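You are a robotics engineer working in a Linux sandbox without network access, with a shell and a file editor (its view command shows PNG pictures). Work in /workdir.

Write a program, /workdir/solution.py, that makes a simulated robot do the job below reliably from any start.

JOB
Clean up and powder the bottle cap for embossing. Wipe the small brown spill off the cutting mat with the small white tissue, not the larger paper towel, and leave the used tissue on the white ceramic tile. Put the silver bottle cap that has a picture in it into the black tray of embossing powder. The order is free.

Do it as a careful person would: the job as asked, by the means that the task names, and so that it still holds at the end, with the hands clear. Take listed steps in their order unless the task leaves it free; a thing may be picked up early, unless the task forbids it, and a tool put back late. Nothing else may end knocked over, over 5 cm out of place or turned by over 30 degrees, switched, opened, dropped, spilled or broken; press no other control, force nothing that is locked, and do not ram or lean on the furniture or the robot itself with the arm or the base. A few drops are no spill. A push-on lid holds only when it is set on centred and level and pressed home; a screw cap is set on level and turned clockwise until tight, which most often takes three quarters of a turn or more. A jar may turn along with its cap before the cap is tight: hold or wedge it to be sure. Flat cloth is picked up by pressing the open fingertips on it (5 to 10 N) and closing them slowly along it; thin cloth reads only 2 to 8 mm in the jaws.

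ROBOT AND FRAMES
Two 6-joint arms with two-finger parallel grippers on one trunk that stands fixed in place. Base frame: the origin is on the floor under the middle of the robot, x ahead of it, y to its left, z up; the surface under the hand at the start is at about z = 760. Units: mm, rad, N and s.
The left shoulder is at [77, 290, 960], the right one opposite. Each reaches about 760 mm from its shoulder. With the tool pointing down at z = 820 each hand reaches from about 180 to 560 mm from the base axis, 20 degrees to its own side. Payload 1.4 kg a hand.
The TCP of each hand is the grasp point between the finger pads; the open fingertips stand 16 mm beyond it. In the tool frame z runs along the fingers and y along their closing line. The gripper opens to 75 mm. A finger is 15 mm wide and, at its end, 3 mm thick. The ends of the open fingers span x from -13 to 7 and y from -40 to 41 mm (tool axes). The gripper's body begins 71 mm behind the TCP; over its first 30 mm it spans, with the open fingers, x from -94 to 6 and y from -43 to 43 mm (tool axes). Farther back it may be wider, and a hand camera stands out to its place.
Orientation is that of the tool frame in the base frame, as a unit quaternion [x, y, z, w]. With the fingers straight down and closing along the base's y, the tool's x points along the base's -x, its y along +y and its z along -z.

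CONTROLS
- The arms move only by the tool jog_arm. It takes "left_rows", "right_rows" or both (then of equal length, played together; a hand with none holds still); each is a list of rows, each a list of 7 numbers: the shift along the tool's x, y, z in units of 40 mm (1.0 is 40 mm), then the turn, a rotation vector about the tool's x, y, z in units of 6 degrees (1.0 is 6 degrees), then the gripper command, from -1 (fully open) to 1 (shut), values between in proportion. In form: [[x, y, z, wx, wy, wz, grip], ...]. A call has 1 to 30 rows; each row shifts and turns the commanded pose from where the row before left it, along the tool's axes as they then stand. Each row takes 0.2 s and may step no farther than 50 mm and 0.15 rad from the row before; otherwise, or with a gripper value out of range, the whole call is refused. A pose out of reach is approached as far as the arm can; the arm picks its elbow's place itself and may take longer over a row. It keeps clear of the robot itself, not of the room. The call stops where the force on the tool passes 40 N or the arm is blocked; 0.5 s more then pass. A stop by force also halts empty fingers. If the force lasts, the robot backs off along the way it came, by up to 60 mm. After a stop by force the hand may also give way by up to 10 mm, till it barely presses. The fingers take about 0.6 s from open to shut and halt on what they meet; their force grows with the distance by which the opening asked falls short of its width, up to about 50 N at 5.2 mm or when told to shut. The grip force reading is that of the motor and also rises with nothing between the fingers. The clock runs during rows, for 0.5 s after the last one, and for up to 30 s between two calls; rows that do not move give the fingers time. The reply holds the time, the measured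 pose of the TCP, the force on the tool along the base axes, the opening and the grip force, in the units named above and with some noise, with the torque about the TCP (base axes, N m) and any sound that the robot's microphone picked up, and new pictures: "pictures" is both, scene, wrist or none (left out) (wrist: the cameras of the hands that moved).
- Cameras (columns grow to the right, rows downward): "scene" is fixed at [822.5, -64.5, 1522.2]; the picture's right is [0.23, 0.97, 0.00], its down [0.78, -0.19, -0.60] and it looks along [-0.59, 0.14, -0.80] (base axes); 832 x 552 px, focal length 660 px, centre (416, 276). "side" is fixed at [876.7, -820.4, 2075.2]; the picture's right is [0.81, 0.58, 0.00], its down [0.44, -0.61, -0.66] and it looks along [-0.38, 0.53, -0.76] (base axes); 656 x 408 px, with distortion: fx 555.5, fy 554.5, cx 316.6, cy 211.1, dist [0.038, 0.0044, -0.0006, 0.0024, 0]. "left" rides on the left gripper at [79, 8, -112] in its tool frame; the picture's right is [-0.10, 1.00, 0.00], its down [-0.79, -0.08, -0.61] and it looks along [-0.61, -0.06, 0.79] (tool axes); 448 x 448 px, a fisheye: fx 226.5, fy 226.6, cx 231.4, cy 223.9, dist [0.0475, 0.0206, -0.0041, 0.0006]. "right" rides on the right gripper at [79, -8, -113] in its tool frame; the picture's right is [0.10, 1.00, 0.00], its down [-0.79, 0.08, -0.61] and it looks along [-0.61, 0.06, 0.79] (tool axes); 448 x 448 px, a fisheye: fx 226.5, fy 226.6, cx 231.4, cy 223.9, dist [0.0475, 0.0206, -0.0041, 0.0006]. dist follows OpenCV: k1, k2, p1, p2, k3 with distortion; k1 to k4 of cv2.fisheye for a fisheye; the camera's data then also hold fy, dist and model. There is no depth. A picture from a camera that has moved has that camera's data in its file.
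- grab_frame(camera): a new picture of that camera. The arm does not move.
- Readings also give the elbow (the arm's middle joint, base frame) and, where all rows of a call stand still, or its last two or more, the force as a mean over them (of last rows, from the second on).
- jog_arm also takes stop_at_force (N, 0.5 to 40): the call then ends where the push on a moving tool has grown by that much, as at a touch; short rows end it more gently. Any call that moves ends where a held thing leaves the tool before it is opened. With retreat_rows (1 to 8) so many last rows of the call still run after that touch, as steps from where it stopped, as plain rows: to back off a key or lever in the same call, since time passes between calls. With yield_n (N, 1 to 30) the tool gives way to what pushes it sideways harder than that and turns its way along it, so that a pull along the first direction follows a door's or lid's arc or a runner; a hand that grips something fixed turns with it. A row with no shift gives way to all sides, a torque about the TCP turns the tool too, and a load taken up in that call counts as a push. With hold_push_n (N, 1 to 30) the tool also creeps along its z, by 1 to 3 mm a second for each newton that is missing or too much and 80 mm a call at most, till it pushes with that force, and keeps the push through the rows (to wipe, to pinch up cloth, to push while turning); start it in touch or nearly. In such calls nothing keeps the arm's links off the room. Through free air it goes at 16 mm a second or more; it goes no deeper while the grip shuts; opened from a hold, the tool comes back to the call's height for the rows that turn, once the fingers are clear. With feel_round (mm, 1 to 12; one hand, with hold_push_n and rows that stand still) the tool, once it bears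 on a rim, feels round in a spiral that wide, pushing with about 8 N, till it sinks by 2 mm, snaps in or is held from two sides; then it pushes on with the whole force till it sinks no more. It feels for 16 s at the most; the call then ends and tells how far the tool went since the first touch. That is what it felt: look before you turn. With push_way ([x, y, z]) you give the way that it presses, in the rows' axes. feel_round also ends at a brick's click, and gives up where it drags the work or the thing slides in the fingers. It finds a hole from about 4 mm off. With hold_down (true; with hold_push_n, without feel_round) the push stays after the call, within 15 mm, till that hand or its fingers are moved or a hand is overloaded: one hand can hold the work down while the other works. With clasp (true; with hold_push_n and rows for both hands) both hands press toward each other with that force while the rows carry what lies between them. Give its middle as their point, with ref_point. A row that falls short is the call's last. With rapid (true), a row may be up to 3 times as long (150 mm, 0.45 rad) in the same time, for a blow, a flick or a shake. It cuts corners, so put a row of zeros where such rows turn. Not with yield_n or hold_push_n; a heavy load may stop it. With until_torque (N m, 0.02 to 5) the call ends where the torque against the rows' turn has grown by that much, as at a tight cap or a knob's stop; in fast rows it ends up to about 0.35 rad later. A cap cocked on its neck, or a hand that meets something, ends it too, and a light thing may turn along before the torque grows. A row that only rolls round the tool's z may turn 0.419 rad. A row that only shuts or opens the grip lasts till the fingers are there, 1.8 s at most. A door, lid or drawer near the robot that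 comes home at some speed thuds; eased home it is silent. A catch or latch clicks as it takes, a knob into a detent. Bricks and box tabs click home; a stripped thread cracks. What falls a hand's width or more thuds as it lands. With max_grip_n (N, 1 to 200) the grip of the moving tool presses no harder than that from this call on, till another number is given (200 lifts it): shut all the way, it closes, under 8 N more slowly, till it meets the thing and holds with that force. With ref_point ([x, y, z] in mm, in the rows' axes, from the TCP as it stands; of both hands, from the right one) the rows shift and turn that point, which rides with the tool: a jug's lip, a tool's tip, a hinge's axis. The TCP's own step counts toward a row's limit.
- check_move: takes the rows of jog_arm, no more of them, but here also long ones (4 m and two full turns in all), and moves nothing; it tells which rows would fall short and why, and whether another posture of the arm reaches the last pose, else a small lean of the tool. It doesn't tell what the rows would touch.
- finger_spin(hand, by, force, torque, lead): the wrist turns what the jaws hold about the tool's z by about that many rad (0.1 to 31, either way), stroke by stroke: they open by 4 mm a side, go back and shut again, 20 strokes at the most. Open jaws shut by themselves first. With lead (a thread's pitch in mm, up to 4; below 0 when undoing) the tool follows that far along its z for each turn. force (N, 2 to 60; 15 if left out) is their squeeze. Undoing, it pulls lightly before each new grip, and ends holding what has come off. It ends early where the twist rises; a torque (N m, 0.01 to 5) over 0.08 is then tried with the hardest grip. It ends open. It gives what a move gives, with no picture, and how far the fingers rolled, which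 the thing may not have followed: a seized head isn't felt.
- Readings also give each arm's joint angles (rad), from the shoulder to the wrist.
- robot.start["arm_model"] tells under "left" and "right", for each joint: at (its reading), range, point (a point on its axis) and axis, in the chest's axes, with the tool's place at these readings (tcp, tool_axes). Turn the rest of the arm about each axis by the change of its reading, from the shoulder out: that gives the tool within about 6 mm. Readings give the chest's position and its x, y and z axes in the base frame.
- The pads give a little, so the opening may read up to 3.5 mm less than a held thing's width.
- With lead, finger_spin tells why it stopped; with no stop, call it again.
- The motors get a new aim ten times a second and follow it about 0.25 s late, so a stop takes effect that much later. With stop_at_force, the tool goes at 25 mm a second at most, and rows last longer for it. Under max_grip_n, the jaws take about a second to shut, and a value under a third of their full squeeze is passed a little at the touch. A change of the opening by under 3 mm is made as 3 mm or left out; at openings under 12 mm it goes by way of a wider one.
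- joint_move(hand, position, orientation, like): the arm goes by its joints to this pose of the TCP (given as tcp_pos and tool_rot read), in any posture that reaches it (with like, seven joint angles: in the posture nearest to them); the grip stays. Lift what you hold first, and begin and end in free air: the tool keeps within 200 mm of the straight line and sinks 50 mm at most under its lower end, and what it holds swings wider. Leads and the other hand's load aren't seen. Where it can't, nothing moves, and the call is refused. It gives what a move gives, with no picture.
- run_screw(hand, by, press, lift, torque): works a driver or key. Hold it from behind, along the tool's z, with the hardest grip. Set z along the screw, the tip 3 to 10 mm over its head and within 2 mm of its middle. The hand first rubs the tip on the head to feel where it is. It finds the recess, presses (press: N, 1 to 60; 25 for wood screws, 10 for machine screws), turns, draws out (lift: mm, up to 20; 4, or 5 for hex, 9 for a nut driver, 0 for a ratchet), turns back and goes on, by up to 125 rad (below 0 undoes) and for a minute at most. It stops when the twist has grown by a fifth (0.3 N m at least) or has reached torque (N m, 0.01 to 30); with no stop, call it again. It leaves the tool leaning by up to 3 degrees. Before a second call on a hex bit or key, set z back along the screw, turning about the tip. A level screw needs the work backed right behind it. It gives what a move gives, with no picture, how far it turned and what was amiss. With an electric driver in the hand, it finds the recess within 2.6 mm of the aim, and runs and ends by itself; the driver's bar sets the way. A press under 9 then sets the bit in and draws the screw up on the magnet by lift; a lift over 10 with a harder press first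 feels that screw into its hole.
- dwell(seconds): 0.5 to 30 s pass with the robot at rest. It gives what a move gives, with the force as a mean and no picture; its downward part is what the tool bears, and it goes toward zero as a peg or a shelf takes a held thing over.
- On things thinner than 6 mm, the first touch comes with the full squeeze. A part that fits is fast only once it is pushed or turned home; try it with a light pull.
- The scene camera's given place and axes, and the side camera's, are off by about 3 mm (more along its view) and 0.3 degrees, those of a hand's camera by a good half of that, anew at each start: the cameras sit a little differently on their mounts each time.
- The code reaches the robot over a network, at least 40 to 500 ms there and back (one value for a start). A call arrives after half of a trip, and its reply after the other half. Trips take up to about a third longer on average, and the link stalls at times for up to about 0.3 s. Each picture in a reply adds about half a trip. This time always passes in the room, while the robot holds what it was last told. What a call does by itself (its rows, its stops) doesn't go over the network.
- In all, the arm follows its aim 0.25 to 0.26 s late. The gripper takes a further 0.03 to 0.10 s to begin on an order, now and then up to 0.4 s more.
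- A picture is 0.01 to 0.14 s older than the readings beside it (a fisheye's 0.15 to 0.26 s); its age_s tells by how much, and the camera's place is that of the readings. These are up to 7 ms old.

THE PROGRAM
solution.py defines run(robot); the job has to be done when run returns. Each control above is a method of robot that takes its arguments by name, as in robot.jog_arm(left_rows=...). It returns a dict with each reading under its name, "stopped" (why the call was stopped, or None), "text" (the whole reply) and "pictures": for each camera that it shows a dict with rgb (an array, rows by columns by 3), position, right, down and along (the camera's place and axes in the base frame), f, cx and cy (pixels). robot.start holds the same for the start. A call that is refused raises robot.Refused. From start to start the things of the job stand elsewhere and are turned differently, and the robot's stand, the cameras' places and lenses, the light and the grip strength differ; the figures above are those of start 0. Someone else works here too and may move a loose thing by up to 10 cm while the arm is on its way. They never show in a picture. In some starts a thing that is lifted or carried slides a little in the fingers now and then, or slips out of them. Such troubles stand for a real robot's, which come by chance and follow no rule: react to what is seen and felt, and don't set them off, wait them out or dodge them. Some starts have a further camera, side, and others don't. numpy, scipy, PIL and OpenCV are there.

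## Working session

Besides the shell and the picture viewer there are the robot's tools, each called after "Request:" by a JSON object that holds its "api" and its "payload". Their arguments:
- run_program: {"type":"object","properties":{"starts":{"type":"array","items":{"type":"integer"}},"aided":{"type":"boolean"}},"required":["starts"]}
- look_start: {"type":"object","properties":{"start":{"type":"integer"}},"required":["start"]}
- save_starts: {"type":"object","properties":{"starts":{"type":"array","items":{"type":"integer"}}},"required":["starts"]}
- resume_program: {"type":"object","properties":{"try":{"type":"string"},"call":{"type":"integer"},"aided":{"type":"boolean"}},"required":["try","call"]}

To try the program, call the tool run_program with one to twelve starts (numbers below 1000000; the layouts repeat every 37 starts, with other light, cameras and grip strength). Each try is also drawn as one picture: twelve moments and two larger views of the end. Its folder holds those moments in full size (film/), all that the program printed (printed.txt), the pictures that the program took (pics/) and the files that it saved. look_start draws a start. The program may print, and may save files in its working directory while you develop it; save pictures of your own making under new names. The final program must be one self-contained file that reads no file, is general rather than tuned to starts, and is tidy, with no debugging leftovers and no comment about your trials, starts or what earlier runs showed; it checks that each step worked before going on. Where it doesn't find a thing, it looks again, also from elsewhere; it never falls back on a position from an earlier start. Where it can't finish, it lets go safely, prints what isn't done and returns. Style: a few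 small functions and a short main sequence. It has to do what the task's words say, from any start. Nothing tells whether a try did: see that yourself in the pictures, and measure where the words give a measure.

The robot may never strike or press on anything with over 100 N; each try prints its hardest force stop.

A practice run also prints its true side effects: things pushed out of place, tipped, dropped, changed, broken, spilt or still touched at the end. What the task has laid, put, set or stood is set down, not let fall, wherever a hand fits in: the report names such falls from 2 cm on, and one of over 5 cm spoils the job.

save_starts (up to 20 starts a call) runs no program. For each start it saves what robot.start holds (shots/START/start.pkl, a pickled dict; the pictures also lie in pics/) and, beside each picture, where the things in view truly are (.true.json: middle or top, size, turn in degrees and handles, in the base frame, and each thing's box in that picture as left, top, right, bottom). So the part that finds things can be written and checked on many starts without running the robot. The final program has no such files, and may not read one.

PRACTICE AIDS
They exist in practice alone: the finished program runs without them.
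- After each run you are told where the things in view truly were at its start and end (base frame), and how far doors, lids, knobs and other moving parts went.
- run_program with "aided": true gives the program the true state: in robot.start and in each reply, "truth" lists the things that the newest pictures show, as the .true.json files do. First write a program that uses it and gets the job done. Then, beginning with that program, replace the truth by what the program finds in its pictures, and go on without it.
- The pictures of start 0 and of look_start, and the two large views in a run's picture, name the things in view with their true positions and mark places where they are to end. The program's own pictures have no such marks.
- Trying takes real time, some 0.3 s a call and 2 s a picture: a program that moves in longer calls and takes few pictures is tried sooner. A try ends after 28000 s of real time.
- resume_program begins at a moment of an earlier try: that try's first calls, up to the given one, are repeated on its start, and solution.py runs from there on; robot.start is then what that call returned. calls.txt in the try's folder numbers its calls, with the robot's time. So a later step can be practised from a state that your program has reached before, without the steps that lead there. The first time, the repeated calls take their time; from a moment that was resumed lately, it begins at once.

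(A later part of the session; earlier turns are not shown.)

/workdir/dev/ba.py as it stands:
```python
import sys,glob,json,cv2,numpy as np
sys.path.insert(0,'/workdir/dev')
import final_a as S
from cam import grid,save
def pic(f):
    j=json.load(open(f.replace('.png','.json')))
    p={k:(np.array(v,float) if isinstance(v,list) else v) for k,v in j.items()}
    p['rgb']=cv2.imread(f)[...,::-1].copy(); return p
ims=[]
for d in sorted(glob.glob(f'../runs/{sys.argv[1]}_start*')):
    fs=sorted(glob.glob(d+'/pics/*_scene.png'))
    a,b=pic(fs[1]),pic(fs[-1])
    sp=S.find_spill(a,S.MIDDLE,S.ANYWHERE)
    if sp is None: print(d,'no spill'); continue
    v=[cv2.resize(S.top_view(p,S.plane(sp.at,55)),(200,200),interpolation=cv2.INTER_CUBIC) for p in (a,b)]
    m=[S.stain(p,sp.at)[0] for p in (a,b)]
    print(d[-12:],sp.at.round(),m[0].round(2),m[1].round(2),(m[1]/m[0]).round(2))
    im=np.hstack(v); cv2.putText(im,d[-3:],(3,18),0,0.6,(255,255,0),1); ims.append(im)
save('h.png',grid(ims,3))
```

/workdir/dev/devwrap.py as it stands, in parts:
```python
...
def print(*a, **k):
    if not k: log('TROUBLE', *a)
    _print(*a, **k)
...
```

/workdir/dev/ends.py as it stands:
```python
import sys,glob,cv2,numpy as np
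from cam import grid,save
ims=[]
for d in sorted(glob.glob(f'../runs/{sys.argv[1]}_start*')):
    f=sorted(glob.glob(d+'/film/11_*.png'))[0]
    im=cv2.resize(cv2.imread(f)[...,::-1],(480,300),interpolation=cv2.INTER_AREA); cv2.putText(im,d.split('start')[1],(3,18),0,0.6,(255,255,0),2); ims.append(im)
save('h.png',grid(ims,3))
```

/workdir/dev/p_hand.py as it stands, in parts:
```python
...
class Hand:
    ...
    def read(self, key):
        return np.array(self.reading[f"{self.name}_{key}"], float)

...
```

```bash
cd /workdir/dev; sed -n 28,80p ../runs/073_start215/log.txt | cut -c1-140; cat > corr.py <<'E'
import glob,re,numpy as np,sys
for d in sorted(sum([glob.glob(f'../runs/{r}_start*') for r in sys.argv[1:]],[])):
    try: L=open(d+'/log.txt').read().splitlines()
    except Exception: continue
    res=[l.split()[2:] for l in L if l.startswith('RES')]
    t=[l for l in L if l.startswith('target tissue')]
    plan=[l for l in L if l.startswith('PLAN')]
    zs=[float(re.search(r'at \[(.*?)\]',l).group(1).split()[2]) for l in L if 'wipe/rub' in l and ' t=' in l and 'off -' in l]
    zs=[z-762 for z in zs if z<775]
    if not t or len(res)<2: continue
    x=t[-1].split('[')[1].split()[0]
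    print(d[8:].replace('_start',':'),'x',x[:3],plan[0].split()[1:3],re.search(r'lead \S+ lean \d+',t[-1]).group(0),'V',[r[0] for r in res],'z',np.round(zs[:8]).astype(int))
E
python3 corr.py 069 070 072 073
```

```text
    r approach/travel     t=66 at [ 619.8 -147.4  851. ] [15.2 29.7 -0.4] off [ 3.6 -0.9  9. ] F [-14.9  -5.3  -1.5] gap 23.9 0.0 
    r pick/approach       t=68 at [ 615.1 -145.9  822.9] [15.6 27.  -0.1] off [-1.1  0.6  0.9] F [ 1.1 -0.2  2.2] gap 23.9 0.0 
#11 r pick/approach       look at [ 616.1 -146.5  821.5] [15.7 26.8 -0. ] match 0.87 0.00 err [ -2.6 -14.8  -2.8] [0.6 2.1 0.7]
    r pick/approach       t=70 at [ 614.4 -146.8  791.7] [15.8 26.8  0.1] off [-1.4 -0.  -4.3] F [2.8 0.6 0.5] gap 23.9 0.1 
#12 r pick/approach       look at [ 613.4 -146.6  791.1] [15.8 26.6  0.1] match 0.86 0.00 err [ -3.5 -14.6  -3.4] [0.5 2.3 0.7]
    r pick/straddle       t=71 at [ 616.  -146.2  782.6] [15.6 27.6 -0. ] off [1.8 1.1 2.6] F [3.8 1.3 0.8] gap 23.9 0.0 
    r pick/straddle       t=72 at [ 615.3 -146.6  771.6] [15.6 27.8 -0. ] off [1.1 0.7 3.6] F [1.3 0.4 1.5] gap 23.9 0.2 
    r pick/straddle       t=73 at [ 613.3 -148.   766.3] [15.2 27.   0. ] off [-0.8 -0.7 -1.7] F [-11.9  -4.5   1.5] gap 23.9 0.1 
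    r straddle/press      t=75 at [ 613.7 -147.1  764.1] [15.3 28.6  0.2] off - F [4.2 1.  6.1] gap 23.9 0.2 
target tissue [ 615.1 -147.1  762. ] lead 1.4 lean 29 offset [0. 0. 0.]
    r clean_up/pick       t=78 at [ 615.8 -145.9  764.4] [15.3 29.5  0.3] off - F [2.4 0.3 4.9] gap 1.3 52.5 
    r clean_up/pick       t=80 at [ 602.8 -150.2  765.9] [15.2 26.   0.1] off - F [-5.2 -1.9 -1. ] gap 1.3 53.5 
    r pick/rise           t=82 at [ 601.7 -150.2  834.4] [15.3 25.2  0. ] off [-1.1 -0.1 -7.6] F [10.3  2.2 -2.2] gap 1.3 53.2 
    r measure/travel      t=84 at [ 532.6 -114.4  851.3] [21.3 20.8 -0. ] off [ 3.8 -0.2  4.3] F [10.6  4.9 -0.3] gap 1.3 53.2 
#13 r wipe/measure        look at [ 533.1 -114.3  853.2] [21.2 21.1 -0.1] match 0.89 0.00 err [ -3.2 -14.5  -1.5] [0.6 1.9 0.5]
RES 13 742 1.39
    r wipe/rub            t=87 at [ 497.9 -127.8  792.8] [21.3 19.3 -0.1] off [-1.8 -1.4  0.8] F [6.5 1.4 0.1] gap 1.3 52.9 
#14 r wipe/rub            look at [ 498.1 -128.3  792.7] [21.1 18.8 -0. ] match 0.79 0.00 err [ -2.8 -15.   -1.6] [0.5 2.5 0.4]
    r wipe/rub            t=88 at [ 501.9 -126.5  783.8] [21.4 20.8  0. ] off [ 2.2 -0.1  5.8] F [ 0.1 -0.4  0.3] gap 1.3 52.7 
    r wipe/rub            t=89 at [ 499.8 -126.   782.2] [21.6 20.6  0. ] off [0.1 0.4 4.2] F [-2.3 -2.5  2.8] gap 1.3 52.5 
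    r wipe/rub            t=90 at [ 499.6 -125.8  779.2] [21.7 19.9  0. ] off [-0.   0.6  1.2] F [-2.8 -1.4  0.7] gap 1.3 53.2 
    r wipe/rub            t=91 at [ 501.8 -124.8  771.7] [21.6 20.2  0.1] off [2.1 1.5 4.2] F [-0.5 -1.1  2.7] gap 1.3 52.7 
    r wipe/rub            t=92 at [ 500.3 -125.5  768.2] [21.6 20.2  0.1] off [0.6 0.8 0.7] F [ 0.5 -0.5  0.6] gap 1.3 53.0 
    r wipe/rub            t=98 at [500.8 -92.7 765.7] [21.6 19.9 -1.1] off - F [-5.1 -4.5  2. ] gap 1.3 52.9 
    r wipe/rub            t=100 at [ 511.  -141.5  764.9] [23.  21.8  3. ] off - F [6.3 5.8 1.2] gap 1.3 53.0 
    r wipe/rub            t=102 at [ 514.8 -115.4  765.1] [20.  18.1 -4. ] off - F [-1.3 -3.7  3.2] gap 1.3 53.1 
    r wipe/rub            t=104 at [ 515.8 -136.7  764.9] [23.1 23.1  3.6] off - F [4.1 4.4 1.4] gap 1.3 53.1 
    r wipe/rub            t=105 at [ 498.5 -153.6  773.7] [22.3 18.2  2.2] off - F [-3.8 -1.  -1.8] gap 1.3 52.7 
    r wipe/rub            t=107 at [ 503.2 -131.3  793.6] [21.4 20.1 -0.2] off [ 3.5 -5.   1.6] F [-1.3 -0.9 -2.8] gap 1.3 53.0 
#15 r wipe/rub            look at [ 503.  -131.   793.1] [21.4 20.2 -0.1] match 0.84 0.00 err [ -3.  -14.7  -2.1] [0.6 2.4 0.4]
    r wipe/rub            t=108 at [ 504.  -124.4  790. ] [21.5 21.4 -0. ] off [ 4.3  1.9 12. ] F [1.7 1.5 1.8] gap 1.3 53.6 
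    r wipe/rub            t=110 at [ 500.9 -125.4  782.7] [21.6 20.3 -0.1] off [1.3 1.  4.7] F [-2.4 -2.   1.5] gap 1.3 52.8 
    r wipe/rub            t=110 at [ 502.1 -125.   782.8] [21.5 20.5 -0.1] off [2.4 1.4 4.8] F [ 0.7 -0.1  1.5] gap 1.3 52.9 
    r wipe/rub            t=111 at [ 499.7 -127.   777. ] [21.5 19.6 -0. ] off [ 0.1 -0.7 -1. ] F [ 2.9  1.3 -0.4] gap 1.3 52.9 
    r wipe/rub            t=112 at [ 500.3 -125.3  770.2] [21.6 19.7 -0.1] off [0.6 1.  2.7] F [1.8 1.2 1.1] gap 1.3 52.9 
    r wipe/rub            t=113 at [ 498.8 -126.4  764.7] [21.6 20.1 -0. ] off [-0.9 -0.  -2.8] F [ 1.7 -1.   1.7] gap 1.3 53.2 
    r wipe/rub            t=114 at [ 498.6 -126.3  764.8] [21.6 20.  -0. ] off [-1.   0.1 -2.7] F [0.3 0.  1.2] gap 1.3 53.5 
    r wipe/rub            t=115 at [ 498.9 -126.7  765. ] [21.6 20.1 -0. ] off [-0.8 -0.3 -2.5] F [-0.5 -0.4 -0.4] gap 1.3 52.7 
    r wipe/rub            t=121 at [500.1 -85.6 769.4] [21.9 20.2  0.5] off - F [1.8 0.2 0.2] gap 1.3 52.9 
    r wipe/rub            t=124 at [ 509.2 -153.6  764.7] [22.  20.7  1.3] off - F [3.3 3.  0.9] gap 1.3 53.5 
    r wipe/rub            t=126 at [ 515.3 -100.1  765.1] [21.  19.1 -1.8] off - F [-7.6 -4.9  0.7] gap 1.3 53.0 
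    r wipe/rub            t=128 at [ 511.  -154.   764.8] [22.1 21.6  1.5] off - F [5.7 4.5 0.7] gap 1.3 52.2 
    r wipe/rub            t=129 at [ 499.5 -163.6  780.1] [21.6 18.3  0.8] off - F [-0.5  2.  -2.6] gap 1.3 53.1 
    r travel/rise         t=131 at [ 500.6 -164.1  843.3] [21.6 18.5  0.6] off [ 1.1 -0.4  1.3] F [ 0.2  0.7 -1.7] gap 1.3 52.8 
    r measure/travel      t=132 at [ 533.4 -116.2  861.4] [21.8 21.8 -0.3] off [ 4.6 -2.  14.4] F [-9.1 -3.5 -1.8] gap 1.3 53.0 
    r measure/travel      t=133 at [ 530.9 -115.9  851.2] [21.7 20.  -0.2] off [ 2.1 -1.7  4.2] F [-6.5 -3.8 -0.8] gap 1.3 52.9 
#16 r wipe/measure        look at [ 530.9 -116.2  852.8] [21.7 20.5 -0.3] match 0.88 0.00 err [ -3.1 -15.   -0.6] [0.6 2.  0.5]
RES 16 144 0.36
    r put/travel          t=137 at [ 355.3 -195.5  838.9] [19.1 18.3 -0. ] off [-3.7  3.5 -3.1] F [-0.4 -0.2 -1.1] gap 1.3 53.5 
#17 r clean_up/put        look at [ 355.3 -195.5  838.9] [19.1 18.3 -0. ] match 0.88 0.00 err [ -3.1 -15.   -0.6] [0.6 2.  0.5]
    r put/set_down        t=139 at [ 351.7 -211.4  819.3] [16.6 20.2 -0.2] off [1.2 0.6 0.8] F [ 3.7  2.2 -1.4] gap 1.3 52.5 
    r put/set_down        t=140 at [ 352.2 -212.   801.4] [16.4 20.9  0. ] off [ 1.7 -0.   3.9] F [-0.2 -0.3  1.8] gap 1.3 53.0 
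    r put/set_down        t=141 at [ 351.1 -212.6  785.8] [16.7 20.1  0.2] off [ 0.6 -0.6  0.3] F [0.2 0.  1.6] gap 1.3 53.1 
069:200 x 560 ['right', '0'] lead 3.2 lean 21 V ['663', '156'] z [3 2 4 2 3 2 4 2]
069:201 x 616 ['right', '0'] lead 2.4 lean 30 V ['672', '85'] z [3 1 8 0 2 1 5 1]
069:202 x 562 ['right', '0'] lead -0.3 lean 22 V ['652', '162'] z [3 2 2 2 3 3 2 3]
069:203 x 564 ['right', '0'] lead 1.7 lean 27 V ['640', '170'] z [9 2 5 2 4 2 4 3]
069:204 x 561 ['right', '0'] lead 1.8 lean 21 V ['673', '148'] z [2 2 3 2 4 2 5 2]
069:205 x 616 ['right', '0'] lead 2.1 lean 34 V ['621', '132'] z [5 0 5 0 9 2 3 2]
069:206 x 568 ['right', '0'] lead 0.8 lean 23 V ['685', '149'] z [3 2 2 2 2 2 3 2]
069:207 x 564 ['right', '0'] lead 1.8 lean 22 V ['719', '145'] z [4 4 3 4 3 3 4 4]
069:208 x 564 ['right', '0'] lead 1.2 lean 22 V ['748', '204'] z [6 6 4 5 7 5 6 4]
069:209 x 563 ['right', '0'] lead 1.4 lean 22 V ['693', '73'] z [2 2 2 2 2 2 4 2]
069:210 x 619 ['right', '0'] lead -4.0 lean 40 V ['674', '185'] z [8 7 6 6 8 7 8 6]
069:211 x 606 ['right', '0'] lead 1.2 lean 27 V ['694', '173'] z [4 4 4 4 4 4 3 4]
070:201 x 615 ['right', '0'] lead 0.7 lean 30 V ['671', '168'] z [2 2 4 2 2 1 2 2]
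070:203 x 564 ['right', '0'] lead 1.4 lean 27 V ['651', '121'] z [2 1 4 1 2 2 2 2]
070:204 x 559 ['right', '0'] lead 1.7 lean 22 V ['661', '156'] z [3 1 5 1 3 1 5 1]
070:205 x 616 ['right', '0'] lead 0.4 lean 34 V ['641', '203'] z [ 5  2  3  2 12  3  2  3]
070:209 x 561 ['right', '0'] lead 1.4 lean 21 V ['683', '146'] z [3 3 2 3 2 2 2 2]
070:211 x 611 ['right', '0'] lead -0.1 lean 29 V ['688', '139'] z [3 3 2 3 3 2 4 2]
072:114 x 555 ['right', '0'] lead -0.7 lean 26 V ['681', '143'] z [5 1 5 1 2 1 2 2]
072:131 x 609 ['right', '0'] lead -0.4 lean 32 V ['657', '138'] z [3 2 2 2 2 2 2 2]
072:207 x 562 ['right', '0'] lead 1.5 lean 22 V ['682', '150'] z [7 2 4 2 2 2 3 2]
072:209 x 565 ['right', '0'] lead 1.0 lean 22 V ['726', '181'] z [3 3 2 2 3 2 4 2]
072:210 x 619 ['right', '0'] lead -1.8 lean 40 V ['676', '203'] z [ 4  3  3  3 12  4  4  3]
072:211 x 610 ['right', '0'] lead -0.9 lean 29 V ['674', '93'] z [3 3 2 3 3 2 2 3]
072:212 x 612 ['right', '0'] lead 1.5 lean 33 V ['712', '157'] z [2 2 2 2 3 2 3 2]
072:213 x 563 ['right', '0'] lead 2.4 lean 22 V ['672', '156'] z [2 1 4 1 2 2 3 2]
072:214 x 559 ['right', '0'] lead 1.2 lean 21 V ['716', '170'] z [3 2 2 2 3 2 2 2]
072:215 x 612 ['right', '0'] lead 0.0 lean 28 V ['720', '170'] z [ 4  4  4  4 13  2  2  2]
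072:216 x 562 ['right', '0'] lead 0.1 lean 21 V ['699', '167'] z [3 2 3 3 3 3 3 3]
072:217 x 562 ['right', '0'] lead 1.2 lean 26 V ['681', '165'] z [2 1 4 2 3 3 3 2]
073:207 x 563 ['right', '0'] lead 1.3 lean 21 V ['686', '124'] z [2 2 2 2 2 2 2 2]
073:210 x 619 ['right', '0'] lead -0.6 lean 40 V ['670', '173'] z [4 3 3 3 9 4 4 3]
073:215 x 615 ['right', '0'] lead 1.4 lean 29 V ['742', '144'] z [ 4  3  3  3 12  7  3  3]
073:217 x 563 ['right', '0'] lead 0.2 lean 27 V ['660', '169'] z [3 2 2 2 4 3 3 3]
073:218 x 564 ['right', '0'] lead 1.2 lean 22 V ['651', '187'] z [3 1 3 1 3 1 3 1]
073:219 x 619 ['right', '0'] lead 1.9 lean 30 V ['642', '157'] z [7 1 5 1 2 1 3 1]
```

Request:
{"api": "run_program", "payload": {"starts": [324,325,326,327,328,329,330,331,332,333,334,335]}}

```text
start 324: the program ran to its end; ended at 285 s after 162 calls; force stops 0; side effects: none; picture: runs/076_start324/film.png
truly, at the start (base frame, mm): small tissue middle [565.0, -89.0, 763.0], its own corners [[529.0, -79.0, 762.0], [546.0, -121.0, 762.0], [601.0, -99.0, 762.0], [585.0, -57.0, 762.0]], 100% lying open; ceramic tile top [300.0, -150.0, 767.0], turned -93.0 degrees; picture bottle cap middle [507.0, 18.0, 764.0], turned -83.0 degrees; powder tray middle [473.0, 198.0, 783.0], turned -164.0 degrees; ceramic tile middle [300.0, -150.0, 763.0], turned -90.0 degrees; punch lever middle [588.0, -272.0, 797.0], turned to -0.0 degrees (shut 0.0, open 14.0); circle punch middle [583.0, -243.0, 787.0], turned 78.0 degrees; tweezers middle [478.0, -458.0, 764.0], turned 0.0 degrees; tweezers leaf middle [480.0, -464.0, 764.0], turned to -0.0 degrees (shut 0.0, open 5.0); blank bottle cap middle [637.0, -272.0, 776.0], turned -90.0 degrees; teaspoon middle [502.0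, 420.0, 768.0], turned 0.0 degrees; ink pad lid middle [662.0, -48.0, 775.0], turned 59.0 degrees; embossing ink pad middle [662.0, -48.0, 768.0], turned 59.0 degrees
truly, at the end (base frame, mm): small tissue middle [303.0, -153.0, 771.0], its own corners [[287.0, -156.0, 768.0], [304.0, -172.0, 771.0], [319.0, -150.0, 769.0], [305.0, -143.0, 767.0]], 31% lying open; ceramic tile top [300.0, -150.0, 767.0], turned -93.0 degrees; picture bottle cap middle [468.0, 191.0, 774.0], turned -65.0 degrees; powder tray middle [473.0, 198.0, 783.0], turned -164.0 degrees; tea light middle [460.0, -670.0, 772.0], turned -90.0 degrees
truly, parts that move: punch lever turns from 0 (shut) to 14 (open) degrees: -0 at the start, -0 to -0 on the way, -0 at the end; tweezers leaf turns from 0 (shut) to 5 (open) degrees: -0 at the start, -0 to -0 on the way, -0 at the end; heat tool switch slides from 0 (shut) to 12 (open) mm: 0 at the start, 0 to 0 on the way, 0 at the end; lighter safety switch slides from 0 (shut) to 5 (open) mm: 0 at the start, 0 to 0 on the way, 0 at the end
Trying again: the cap is no longer where it was

start 325: the program ran to its end; ended at 309 s after 152 calls; force stops 0; side effects: none; picture: runs/076_start325/film.png
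truly, at the start (base frame, mm): small tissue middle [565.0, -89.0, 763.0], its own corners [[529.0, -79.0, 762.0], [546.0, -121.0, 762.0], [601.0, -99.0, 762.0], [585.0, -57.0, 762.0]], 100% lying open; ceramic tile top [300.0, -150.0, 767.0], turned -93.0 degrees; picture bottle cap middle [568.0, -38.0, 764.0], turned 29.0 degrees; powder tray middle [476.0, 124.0, 783.0], turned 9.0 degrees; ceramic tile middle [300.0, -150.0, 763.0], turned -90.0 degrees; circle punch middle [583.0, -243.0, 787.0], turned 78.0 degrees; punch lever middle [588.0, -272.0, 797.0], turned to -0.0 degrees (shut 0.0, open 14.0); blank bottle cap middle [637.0, -272.0, 776.0], turned -90.0 degrees; tweezers middle [478.0, -458.0, 764.0], turned 0.0 degrees; ink pad lid middle [662.0, -48.0, 775.0], turned 59.0 degrees; teaspoon middle [502.0, 420.0, 768.0], turned 0.0 degrees; tweezers leaf middle [480.0, -464.0, 764.0], turned to -0.0 degrees (shut 0.0, open 5.0); embossing ink pad middle [662.0, -48.0, 768.0], turned 59.0 degrees
truly, at the end (base frame, mm): small tissue middle [303.0, -152.0, 769.0], its own corners [[281.0, -153.0, 767.0], [300.0, -172.0, 767.0], [324.0, -148.0, 767.0], [307.0, -136.0, 772.0]], 39% lying open; ceramic tile top [300.0, -150.0, 767.0], turned -93.0 degrees; picture bottle cap middle [478.0, 120.0, 774.0], turned 46.0 degrees; powder tray middle [476.0, 124.0, 783.0], turned 9.0 degrees
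truly, parts that move: punch lever turns from 0 (shut) to 14 (open) degrees: -0 at the start, -0 to -0 on the way, -0 at the end; tweezers leaf turns from 0 (shut) to 5 (open) degrees: -0 at the start, -0 to -0 on the way, -0 at the end; heat tool switch slides from 0 (shut) to 12 (open) mm: 0 at the start, 0 to 0 on the way, 0 at the end; lighter safety switch slides from 0 (shut) to 5 (open) mm: 0 at the start, 0 to 0 on the way, 0 at the end; lighter trigger slides from 0 (shut) to 8 (open) mm: -0 at the start, -0 to -0 on the way, -0 at the end

start 326: the program ran to its end; ended at 256 s after 141 calls; force stops 0; side effects: none; picture: runs/076_start326/film.png
truly, at the start (base frame, mm): small tissue middle [615.0, -139.0, 763.0], its own corners [[579.0, -129.0, 762.0], [596.0, -171.0, 762.0], [651.0, -149.0, 762.0], [635.0, -107.0, 762.0]], 100% lying open; ceramic tile top [350.0, -200.0, 767.0], turned -93.0 degrees; picture bottle cap middle [620.0, -84.0, 764.0], turned 24.0 degrees; powder tray middle [529.0, 77.0, 783.0], turned 74.0 degrees; ceramic tile middle [350.0, -200.0, 763.0], turned -90.0 degrees; punch lever middle [638.0, -322.0, 797.0], turned to -0.0 degrees (shut 0.0, open 14.0); circle punch middle [633.0, -293.0, 787.0], turned 78.0 degrees; tweezers middle [528.0, -508.0, 764.0], turned 0.0 degrees; tweezers leaf middle [530.0, -514.0, 764.0], turned to -0.0 degrees (shut 0.0, open 5.0); blank bottle cap middle [687.0, -322.0, 776.0], turned -90.0 degrees
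truly, at the end (base frame, mm): small tissue middle [353.0, -205.0, 769.0], its own corners [[329.0, -197.0, 767.0], [346.0, -224.0, 770.0], [364.0, -195.0, 768.0], [355.0, -198.0, 771.0]], 30% lying open; ceramic tile top [350.0, -200.0, 767.0], turned -93.0 degrees; picture bottle cap middle [538.0, 68.0, 774.0], turned 42.0 degrees; powder tray middle [529.0, 77.0, 783.0], turned 74.0 degrees
truly, parts that move: punch lever turns from 0 (shut) to 14 (open) degrees: -0 at the start, -0 to -0 on the way, -0 at the end; tweezers leaf turns from 0 (shut) to 5 (open) degrees: -0 at the start, -0 to -0 on the way, -0 at the end; lighter safety switch slides from 0 (shut) to 5 (open) mm: 0 at the start, 0 to 0 on the way, 0 at the end; lighter trigger slides from 0 (shut) to 8 (open) mm: -0 at the start, -0 to -0 on the way, -0 at the end

start 327: the program ran to its end; ended at 279 s after 146 calls; force stops 0; side effects: none; picture: runs/076_start327/film.png
truly, at the start (base frame, mm): small tissue middle [565.0, -89.0, 763.0], its own corners [[529.0, -79.0, 762.0], [546.0, -121.0, 762.0], [601.0, -99.0, 762.0], [585.0, -57.0, 762.0]], 100% lying open; ceramic tile top [300.0, -150.0, 767.0], turned -93.0 degrees; picture bottle cap middle [532.0, -38.0, 764.0], turned -117.0 degrees; powder tray middle [514.0, 139.0, 783.0], turned -3.0 degrees; ceramic tile middle [300.0, -150.0, 763.0], turned -90.0 degrees; punch lever middle [588.0, -272.0, 797.0], turned to -0.0 degrees (shut 0.0, open 14.0); circle punch middle [583.0, -243.0, 787.0], turned 78.0 degrees; tweezers middle [478.0, -458.0, 764.0], turned 0.0 degrees; tweezers leaf middle [480.0, -464.0, 764.0], turned to -0.0 degrees (shut 0.0, open 5.0); teaspoon middle [502.0, 420.0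, 768.0], turned 0.0 degrees; ink pad lid middle [662.0, -48.0, 775.0], turned 59.0 degrees; embossing ink pad middle [662.0, -48.0, 768.0], turned 59.0 degrees
truly, at the end (base frame, mm): small tissue middle [295.0, -146.0, 769.0], its own corners [[274.0, -157.0, 770.0], [297.0, -145.0, 767.0], [304.0, -141.0, 769.0], [298.0, -133.0, 767.0]], 23% lying open; ceramic tile top [300.0, -150.0, 767.0], turned -93.0 degrees; picture bottle cap middle [500.0, 129.0, 774.0], turned -100.0 degrees; powder tray middle [514.0, 139.0, 783.0], turned -3.0 degrees; tea light middle [460.0, -670.0, 772.0], turned -90.0 degrees
truly, parts that move: punch lever turns from 0 (shut) to 14 (open) degrees: -0 at the start, -0 to -0 on the way, -0 at the end; tweezers leaf turns from 0 (shut) to 5 (open) degrees: -0 at the start, -0 to -0 on the way, -0 at the end; heat tool switch slides from 0 (shut) to 12 (open) mm: 0 at the start, 0 to 0 on the way, 0 at the end; lighter safety switch slides from 0 (shut) to 5 (open) mm: 0 at the start, 0 to 0 on the way, 0 at the end; lighter trigger slides from 0 (shut) to 8 (open) mm: -0 at the start, -0 to -0 on the way, -0 at the end

start 328: the program ran to its end; ended at 294 s after 142 calls; force stops 0; side effects: none; picture: runs/076_start328/film.png
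truly, at the start (base frame, mm): small tissue middle [565.0, -39.0, 763.0], its own corners [[529.0, -29.0, 762.0], [546.0, -71.0, 762.0], [601.0, -49.0, 762.0], [585.0, -7.0, 762.0]], 100% lying open; ceramic tile top [300.0, -100.0, 767.0], turned -93.0 degrees; picture bottle cap middle [457.0, 64.0, 764.0], turned 23.0 degrees; powder tray middle [490.0, 258.0, 783.0], turned 86.0 degrees; ceramic tile middle [300.0, -100.0, 763.0], turned -90.0 degrees; circle punch middle [583.0, -193.0, 787.0], turned 78.0 degrees; punch lever middle [588.0, -222.0, 797.0], turned to -0.0 degrees (shut 0.0, open 14.0)
truly, at the end (base frame, mm): small tissue middle [301.0, -88.0, 770.0], its own corners [[289.0, -89.0, 767.0], [304.0, -96.0, 767.0], [313.0, -86.0, 770.0], [296.0, -74.0, 769.0]], 20% lying open; ceramic tile top [300.0, -100.0, 767.0], turned -93.0 degrees; picture bottle cap middle [484.0, 249.0, 774.0], turned 46.0 degrees; powder tray middle [490.0, 258.0, 783.0], turned 86.0 degrees
truly, parts that move: punch lever turns from 0 (shut) to 14 (open) degrees: -0 at the start, -0 to -0 on the way, -0 at the end; tweezers leaf turns from 0 (shut) to 5 (open) degrees: -0 at the start, -0 to -0 on the way, -0 at the end; heat tool switch slides from 0 (shut) to 12 (open) mm: 0 at the start, 0 to 0 on the way, 0 at the end; lighter safety switch slides from 0 (shut) to 5 (open) mm: 0 at the start, 0 to 0 on the way, 0 at the end; lighter trigger slides from 0 (shut) to 8 (open) mm: -0 at the start, -0 to -0 on the way, -0 at the end

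start 329: the program ran to its end; ended at 260 s after 132 calls; force stops 0; side effects: none; picture: runs/076_start329/film.png
truly, at the start (base frame, mm): small tissue middle [565.0, -89.0, 763.0], its own corners [[529.0, -79.0, 762.0], [546.0, -121.0, 762.0], [601.0, -99.0, 762.0], [585.0, -57.0, 762.0]], 100% lying open; ceramic tile top [300.0, -150.0, 767.0], turned -93.0 degrees; picture bottle cap middle [480.0, 20.0, 764.0], turned -171.0 degrees; powder tray middle [493.0, 225.0, 783.0], turned -58.0 degrees; ceramic tile middle [300.0, -150.0, 763.0], turned -90.0 degrees; circle punch middle [583.0, -243.0, 787.0], turned 78.0 degrees; punch lever middle [588.0, -272.0, 797.0], turned to -0.0 degrees (shut 0.0, open 14.0)
truly, at the end (base frame, mm): small tissue middle [302.0, -152.0, 769.0], its own corners [[287.0, -148.0, 767.0], [292.0, -166.0, 767.0], [320.0, -139.0, 767.0], [304.0, -135.0, 769.0]], 26% lying open; ceramic tile top [300.0, -150.0, 767.0], turned -93.0 degrees; picture bottle cap middle [490.0, 220.0, 774.0], turned -145.0 degrees; powder tray middle [493.0, 225.0, 783.0], turned -58.0 degrees
truly, parts that move: punch lever turns from 0 (shut) to 14 (open) degrees: -0 at the start, -0 to -0 on the way, -0 at the end; tweezers leaf turns from 0 (shut) to 5 (open) degrees: -0 at the start, -0 to -0 on the way, -0 at the end; heat tool switch slides from 0 (shut) to 12 (open) mm: 0 at the start, 0 to 0 on the way, 0 at the end; lighter safety switch slides from 0 (shut) to 5 (open) mm: 0 at the start, 0 to 0 on the way, 0 at the end; lighter trigger slides from 0 (shut) to 8 (open) mm: -0 at the start, -0 to -0 on the way, -0 at the end

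start 330: the program ran to its end; ended at 256 s after 137 calls; force stops 0; side effects: none; picture: runs/076_start330/film.png
truly, at the start (base frame, mm): small tissue middle [615.0, -139.0, 763.0], its own corners [[579.0, -129.0, 762.0], [596.0, -171.0, 762.0], [651.0, -149.0, 762.0], [635.0, -107.0, 762.0]], 100% lying open; ceramic tile top [350.0, -200.0, 767.0], turned -93.0 degrees; picture bottle cap middle [532.0, -17.0, 764.0], turned 48.0 degrees; powder tray middle [526.0, 197.0, 783.0], turned 60.0 degrees; ceramic tile middle [350.0, -200.0, 763.0], turned -90.0 degrees
truly, at the end (base frame, mm): small tissue middle [355.0, -206.0, 769.0], its own corners [[334.0, -208.0, 767.0], [342.0, -219.0, 767.0], [369.0, -202.0, 767.0], [358.0, -190.0, 767.0]], 30% lying open; ceramic tile top [350.0, -200.0, 767.0], turned -93.0 degrees; picture bottle cap middle [518.0, 195.0, 774.0], turned 68.0 degrees; powder tray middle [526.0, 197.0, 783.0], turned 60.0 degrees
truly, parts that move: tweezers leaf turns from 0 (shut) to 5 (open) degrees: -0 at the start, -0 to -0 on the way, -0 at the end; punch lever turns from 0 (shut) to 14 (open) degrees: -0 at the start, -0 to -0 on the way, -0 at the end; lighter safety switch slides from 0 (shut) to 5 (open) mm: 0 at the start, 0 to 0 on the way, 0 at the end

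start 331: the program ran to its end; ended at 279 s after 142 calls; force stops 0; side effects: none; picture: runs/076_start331/film.png
truly, at the start (base frame, mm): small tissue middle [565.0, -39.0, 763.0], its own corners [[529.0, -29.0, 762.0], [546.0, -71.0, 762.0], [601.0, -49.0, 762.0], [585.0, -7.0, 762.0]], 100% lying open; ceramic tile top [300.0, -100.0, 767.0], turned -93.0 degrees; picture bottle cap middle [537.0, 7.0, 764.0], turned -5.0 degrees; powder tray middle [488.0, 189.0, 783.0], turned 77.0 degrees; ceramic tile middle [300.0, -100.0, 763.0], turned -90.0 degrees; punch lever middle [588.0, -222.0, 797.0], turned to -0.0 degrees (shut 0.0, open 14.0); circle punch middle [583.0, -193.0, 787.0], turned 78.0 degrees; tweezers middle [478.0, -408.0, 764.0], turned 0.0 degrees; tweezers leaf middle [480.0, -414.0, 764.0], turned to -0.0 degrees (shut 0.0, open 5.0); blank bottle cap middle [637.0, -222.0, 776.0], turned -90.0 degrees; ink pad lid middle [662.0, 2.0, 775.0], turned 59.0 degrees
truly, at the end (base frame, mm): small tissue middle [305.0, -99.0, 769.0], its own corners [[287.0, -98.0, 769.0], [295.0, -107.0, 768.0], [335.0, -93.0, 767.0], [305.0, -79.0, 767.0]], 47% lying open; ceramic tile top [300.0, -100.0, 767.0], turned -93.0 degrees; picture bottle cap middle [490.0, 190.0, 774.0], turned 22.0 degrees; powder tray middle [488.0, 189.0, 783.0], turned 77.0 degrees
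truly, parts that move: punch lever turns from 0 (shut) to 14 (open) degrees: -0 at the start, -0 to -0 on the way, -0 at the end; tweezers leaf turns from 0 (shut) to 5 (open) degrees: -0 at the start, -0 to -0 on the way, -0 at the end; heat tool switch slides from 0 (shut) to 12 (open) mm: 0 at the start, 0 to 0 on the way, 0 at the end; lighter safety switch slides from 0 (shut) to 5 (open) mm: 0 at the start, 0 to 0 on the way, 0 at the end; lighter trigger slides from 0 (shut) to 8 (open) mm: -0 at the start, -0 to -0 on the way, -0 at the end
Trying again: the tissue is no longer where it was

start 332: the program ran to its end; ended at 301 s after 144 calls; force stops 0; side effects: none; picture: runs/076_start332/film.png
truly, at the start (base frame, mm): small tissue middle [565.0, -139.0, 763.0], its own corners [[529.0, -129.0, 762.0], [546.0, -171.0, 762.0], [601.0, -149.0, 762.0], [585.0, -107.0, 762.0]], 100% lying open; ceramic tile top [300.0, -200.0, 767.0], turned -93.0 degrees; picture bottle cap middle [560.0, -45.0, 764.0], turned -31.0 degrees; powder tray middle [475.0, 180.0, 783.0], turned -155.0 degrees; ceramic tile middle [300.0, -200.0, 763.0], turned -90.0 degrees; circle punch middle [583.0, -293.0, 787.0], turned 78.0 degrees; punch lever middle [588.0, -322.0, 797.0], turned to -0.0 degrees (shut 0.0, open 14.0); teaspoon middle [502.0, 370.0, 768.0], turned 0.0 degrees; ink pad lid middle [662.0, -98.0, 775.0], turned 59.0 degrees; embossing ink pad middle [662.0, -98.0, 768.0], turned 59.0 degrees; blank bottle cap middle [637.0, -322.0, 776.0], turned -90.0 degrees
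truly, at the end (base frame, mm): small tissue middle [302.0, -190.0, 769.0], its own corners [[279.0, -191.0, 770.0], [300.0, -206.0, 769.0], [317.0, -195.0, 768.0], [311.0, -187.0, 767.0]], 30% lying open; ceramic tile top [300.0, -200.0, 767.0], turned -93.0 degrees; picture bottle cap middle [469.0, 180.0, 774.0], turned -7.0 degrees; powder tray middle [475.0, 180.0, 783.0], turned -155.0 degrees
truly, parts that move: punch lever turns from 0 (shut) to 14 (open) degrees: -0 at the start, -0 to -0 on the way, -0 at the end; tweezers leaf turns from 0 (shut) to 5 (open) degrees: -0 at the start, -0 to -0 on the way, -0 at the end; heat tool switch slides from 0 (shut) to 12 (open) mm: 0 at the start, 0 to 0 on the way, 0 at the end; lighter safety switch slides from 0 (shut) to 5 (open) mm: 0 at the start, 0 to 0 on the way, 0 at the end; lighter trigger slides from 0 (shut) to 8 (open) mm: -0 at the start, -0 to -0 on the way, -0 at the end

start 333: the program ran to its end; ended at 270 s after 158 calls; force stops 0; side effects: none; picture: runs/076_start333/film.png
truly, at the start (base frame, mm): small tissue middle [565.0, -39.0, 763.0], its own corners [[529.0, -29.0, 762.0], [546.0, -71.0, 762.0], [601.0, -49.0, 762.0], [585.0, -7.0, 762.0]], 100% lying open; ceramic tile top [300.0, -100.0, 767.0], turned -93.0 degrees; picture bottle cap middle [523.0, 26.0, 764.0], turned -7.0 degrees; powder tray middle [466.0, 165.0, 783.0], turned -1.0 degrees; ceramic tile middle [300.0, -100.0, 763.0], turned -90.0 degrees; punch lever middle [588.0, -222.0, 797.0], turned to -0.0 degrees (shut 0.0, open 14.0); circle punch middle [583.0, -193.0, 787.0], turned 78.0 degrees
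truly, at the end (base frame, mm): small tissue middle [307.0, -97.0, 769.0], its own corners [[292.0, -103.0, 768.0], [310.0, -120.0, 767.0], [320.0, -81.0, 767.0], [305.0, -80.0, 767.0]], 37% lying open; ceramic tile top [300.0, -100.0, 767.0], turned -93.0 degrees; picture bottle cap middle [457.0, 161.0, 774.0], turned 1.0 degrees; powder tray middle [466.0, 165.0, 783.0], turned -1.0 degrees
truly, parts that move: punch lever turns from 0 (shut) to 14 (open) degrees: -0 at the start, -0 to -0 on the way, -0 at the end; tweezers leaf turns from 0 (shut) to 5 (open) degrees: -0 at the start, -0 to -0 on the way, -0 at the end; heat tool switch slides from 0 (shut) to 12 (open) mm: 0 at the start, 0 to 0 on the way, 0 at the end; lighter safety switch slides from 0 (shut) to 5 (open) mm: 0 at the start, 0 to 0 on the way, 0 at the end; lighter trigger slides from 0 (shut) to 8 (open) mm: -0 at the start, -0 to -0 on the way, -0 at the end

start 334: the program ran to its end; ended at 278 s after 133 calls; force stops 0; side effects: none; picture: runs/076_start334/film.png
truly, at the start (base frame, mm): small tissue middle [565.0, -39.0, 763.0], its own corners [[529.0, -29.0, 762.0], [546.0, -71.0, 762.0], [601.0, -49.0, 762.0], [585.0, -7.0, 762.0]], 100% lying open; ceramic tile top [300.0, -100.0, 767.0], turned -93.0 degrees; picture bottle cap middle [564.0, 98.0, 764.0], turned 133.0 degrees; powder tray middle [473.0, 301.0, 783.0], turned 25.0 degrees; ceramic tile middle [300.0, -100.0, 763.0], turned -90.0 degrees; punch lever middle [588.0, -222.0, 797.0], turned to -0.0 degrees (shut 0.0, open 14.0); circle punch middle [583.0, -193.0, 787.0], turned 78.0 degrees; tweezers middle [478.0, -408.0, 764.0], turned 0.0 degrees; tweezers leaf middle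 [480.0, -414.0, 764.0], turned to -0.0 degrees (shut 0.0, open 5.0); ink pad lid middle [662.0, 2.0, 775.0], turned 59.0 degrees; wooden block middle [670.0, -236.0, 768.0], turned -12.0 degrees; embossing ink pad middle [662.0, 2.0, 768.0], turned 59.0 degrees
truly, at the end (base frame, mm): small tissue middle [297.0, -97.0, 769.0], its own corners [[277.0, -94.0, 770.0], [293.0, -114.0, 767.0], [318.0, -96.0, 767.0], [295.0, -81.0, 767.0]], 37% lying open; ceramic tile top [300.0, -100.0, 767.0], turned -93.0 degrees; picture bottle cap middle [470.0, 295.0, 774.0], turned 154.0 degrees; powder tray middle [473.0, 301.0, 783.0], turned 25.0 degrees
truly, parts that move: punch lever turns from 0 (shut) to 14 (open) degrees: -0 at the start, -0 to -0 on the way, -0 at the end; tweezers leaf turns from 0 (shut) to 5 (open) degrees: -0 at the start, -0 to -0 on the way, -0 at the end; heat tool switch slides from 0 (shut) to 12 (open) mm: 0 at the start, 0 to 0 on the way, 0 at the end; lighter safety switch slides from 0 (shut) to 5 (open) mm: 0 at the start, 0 to 0 on the way, 0 at the end; lighter trigger slides from 0 (shut) to 8 (open) mm: -0 at the start, -0 to -0 on the way, -0 at the end

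start 335: the program ran to its end; ended at 273 s after 134 calls; force stops 0; side effects: none; picture: runs/076_start335/film.png
truly, at the start (base frame, mm): small tissue middle [565.0, -39.0, 763.0], its own corners [[529.0, -29.0, 762.0], [546.0, -71.0, 762.0], [601.0, -49.0, 762.0], [585.0, -7.0, 762.0]], 100% lying open; ceramic tile top [300.0, -100.0, 767.0], turned -93.0 degrees; picture bottle cap middle [526.0, 105.0, 764.0], turned -98.0 degrees; powder tray middle [482.0, 269.0, 783.0], turned -158.0 degrees; ceramic tile middle [300.0, -100.0, 763.0], turned -90.0 degrees; punch lever middle [588.0, -222.0, 797.0], turned to -0.0 degrees (shut 0.0, open 14.0); circle punch middle [583.0, -193.0, 787.0], turned 78.0 degrees; blank bottle cap middle [637.0, -222.0, 776.0], turned -90.0 degrees; tweezers middle [478.0, -408.0, 764.0], turned 0.0 degrees; tweezers leaf middle [480.0, -414.0, 764.0], turned to -0.0 degrees (shut 0.0, open 5.0); ink pad lid middle [662.0, 2.0, 775.0], turned 59.0 degrees; embossing ink pad middle [662.0, 2.0, 768.0], turned 59.0 degrees; wooden block middle [670.0, -236.0, 768.0], turned -12.0 degrees
truly, at the end (base frame, mm): small tissue middle [298.0, -88.0, 770.0], its own corners [[283.0, -90.0, 767.0], [294.0, -107.0, 767.0], [312.0, -81.0, 767.0], [298.0, -73.0, 767.0]], 30% lying open; ceramic tile top [300.0, -100.0, 767.0], turned -93.0 degrees; picture bottle cap middle [482.0, 261.0, 774.0], turned -80.0 degrees; powder tray middle [482.0, 269.0, 783.0], turned -158.0 degrees; tea light middle [460.0, -620.0, 772.0], turned -90.0 degrees
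truly, parts that move: punch lever turns from 0 (shut) to 14 (open) degrees: -0 at the start, -0 to -0 on the way, -0 at the end; tweezers leaf turns from 0 (shut) to 5 (open) degrees: -0 at the start, -0 to -0 on the way, -0 at the end; heat tool switch slides from 0 (shut) to 12 (open) mm: 0 at the start, 0 to 0 on the way, 0 at the end; lighter safety switch slides from 0 (shut) to 5 (open) mm: 0 at the start, 0 to 0 on the way, 0 at the end; lighter trigger slides from 0 (shut) to 8 (open) mm: -0 at the start, -0 to -0 on the way, -0 at the end
```

```bash
cd /workdir/dev; python3 ends.py 076; cp h.png h2.png; python3 ba.py 076; cmp final_a.py ../solution.py && echo same; cmp ../runs/076_start335/solution.py ../solution.py && echo same_as_run; grep -h . ../runs/07[456]_*/printed.txt | sort | uniq -c
```

```text
076_start324 [446. -68. 762.] [595.58   1.33] [126.61   0.33] [0.21 0.25]
076_start325 [448. -75. 762.] [597.79   1.26] [113.53   0.27] [0.19 0.21]
076_start326 [ 500. -120.  762.] [856.28   1.52] [110.57   0.3 ] [0.13 0.2 ]
../runs/076_start327 no spill
076_start328 [451. -13. 762.] [813.36   1.51] [208.29   0.37] [0.26 0.24]
076_start329 [445. -69. 762.] [753.05   1.29] [153.72   0.37] [0.2  0.28]
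076_start330 [ 502. -115.  762.] [767.1   1.4] [190.97   0.38] [0.25 0.27]
076_start331 [455. -19. 762.] [547.95   1.26] [178.8    0.35] [0.33 0.28]
076_start332 [ 446. -116.  762.] [726.1    1.45] [164.55   0.32] [0.23 0.22]
076_start333 [447. -26. 762.] [594.69   1.18] [198.77   0.43] [0.33 0.36]
076_start334 [461. -23. 762.] [501.97   0.98] [161.8   0.4] [0.32 0.41]
076_start335 [444. -20. 762.] [672.69   1.37] [211.79   0.41] [0.31 0.3 ]
same
same_as_run
      6 Trying again: the cap is no longer where it was
      4 Trying again: the cap is not in the fingers
      1 Trying again: the fingers have missed the cap
      1 Trying again: the tissue is no longer where it was
```

View /workdir/dev/h2.png

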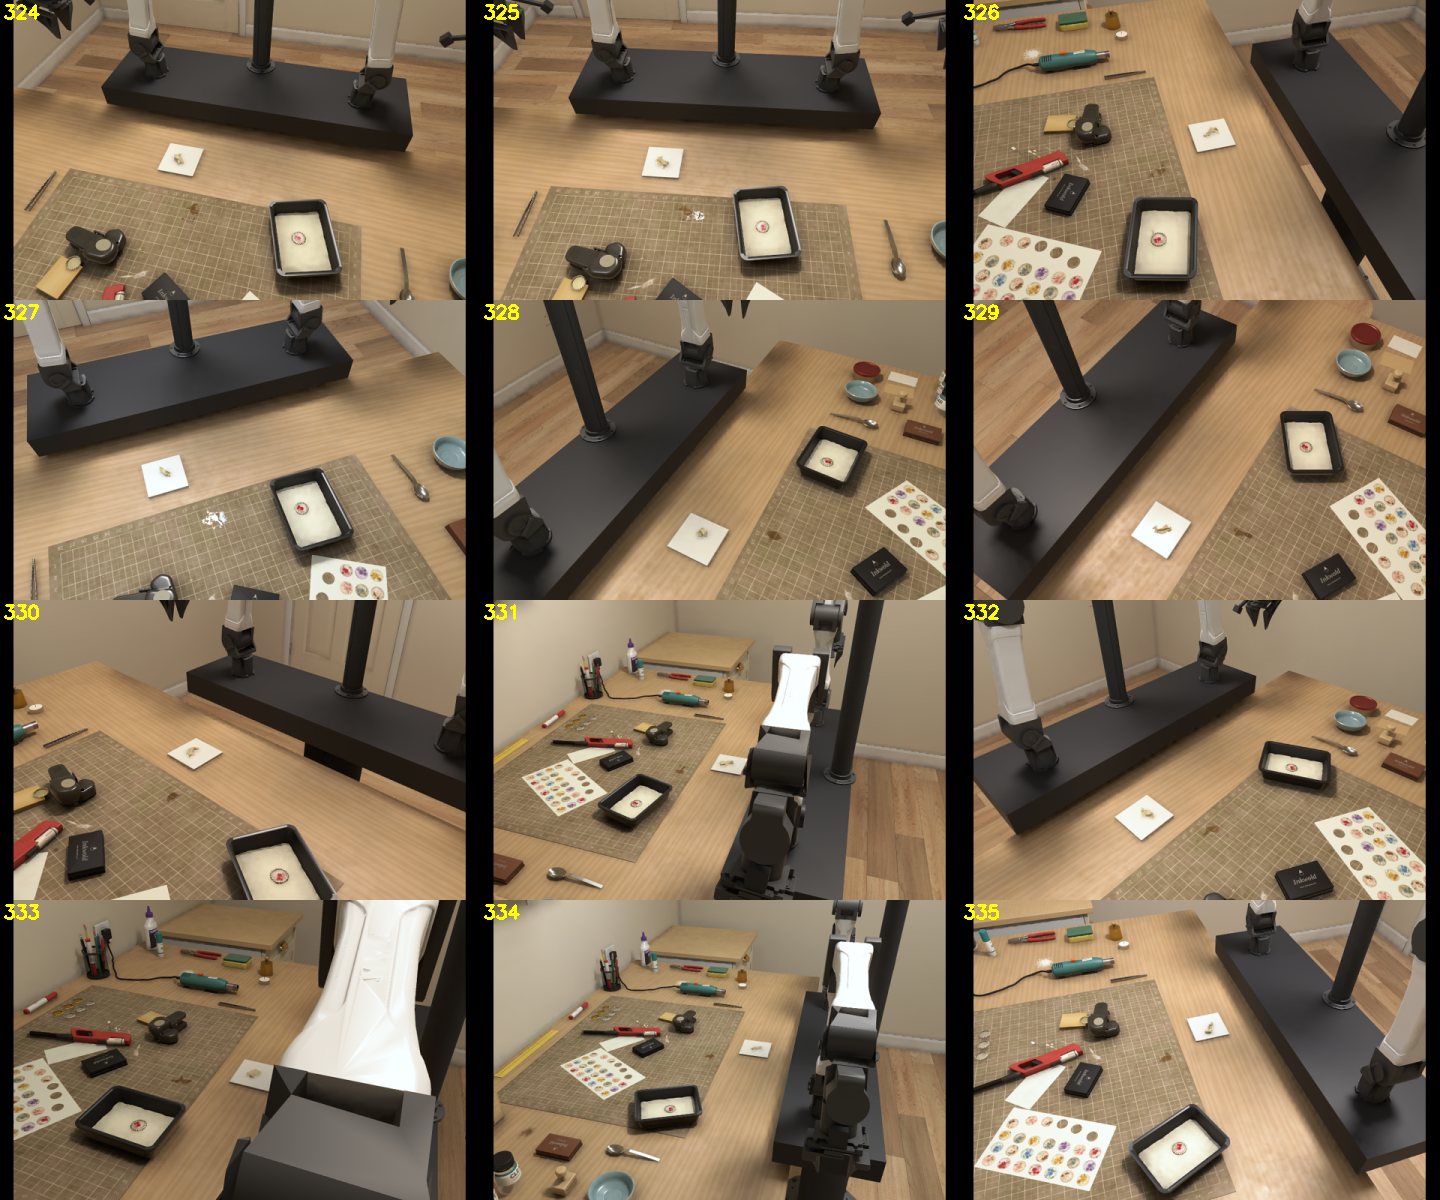

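View /workdir/dev/h.png

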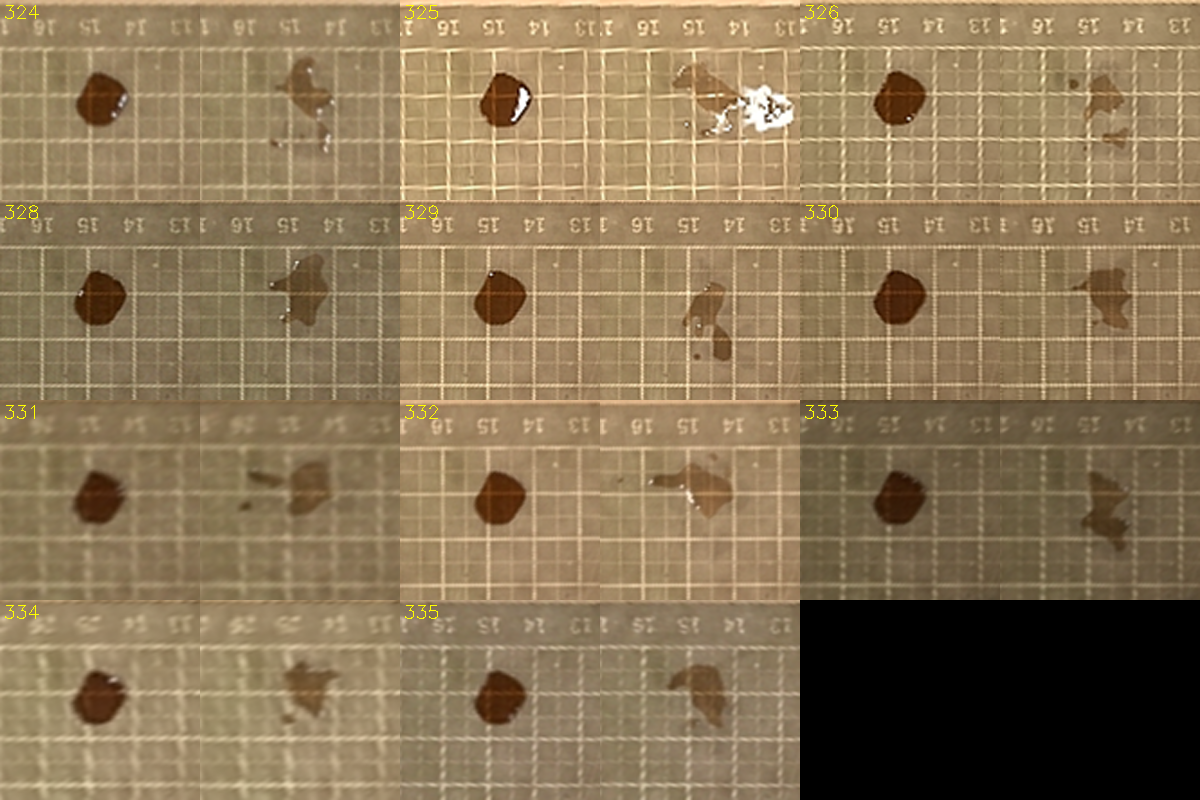

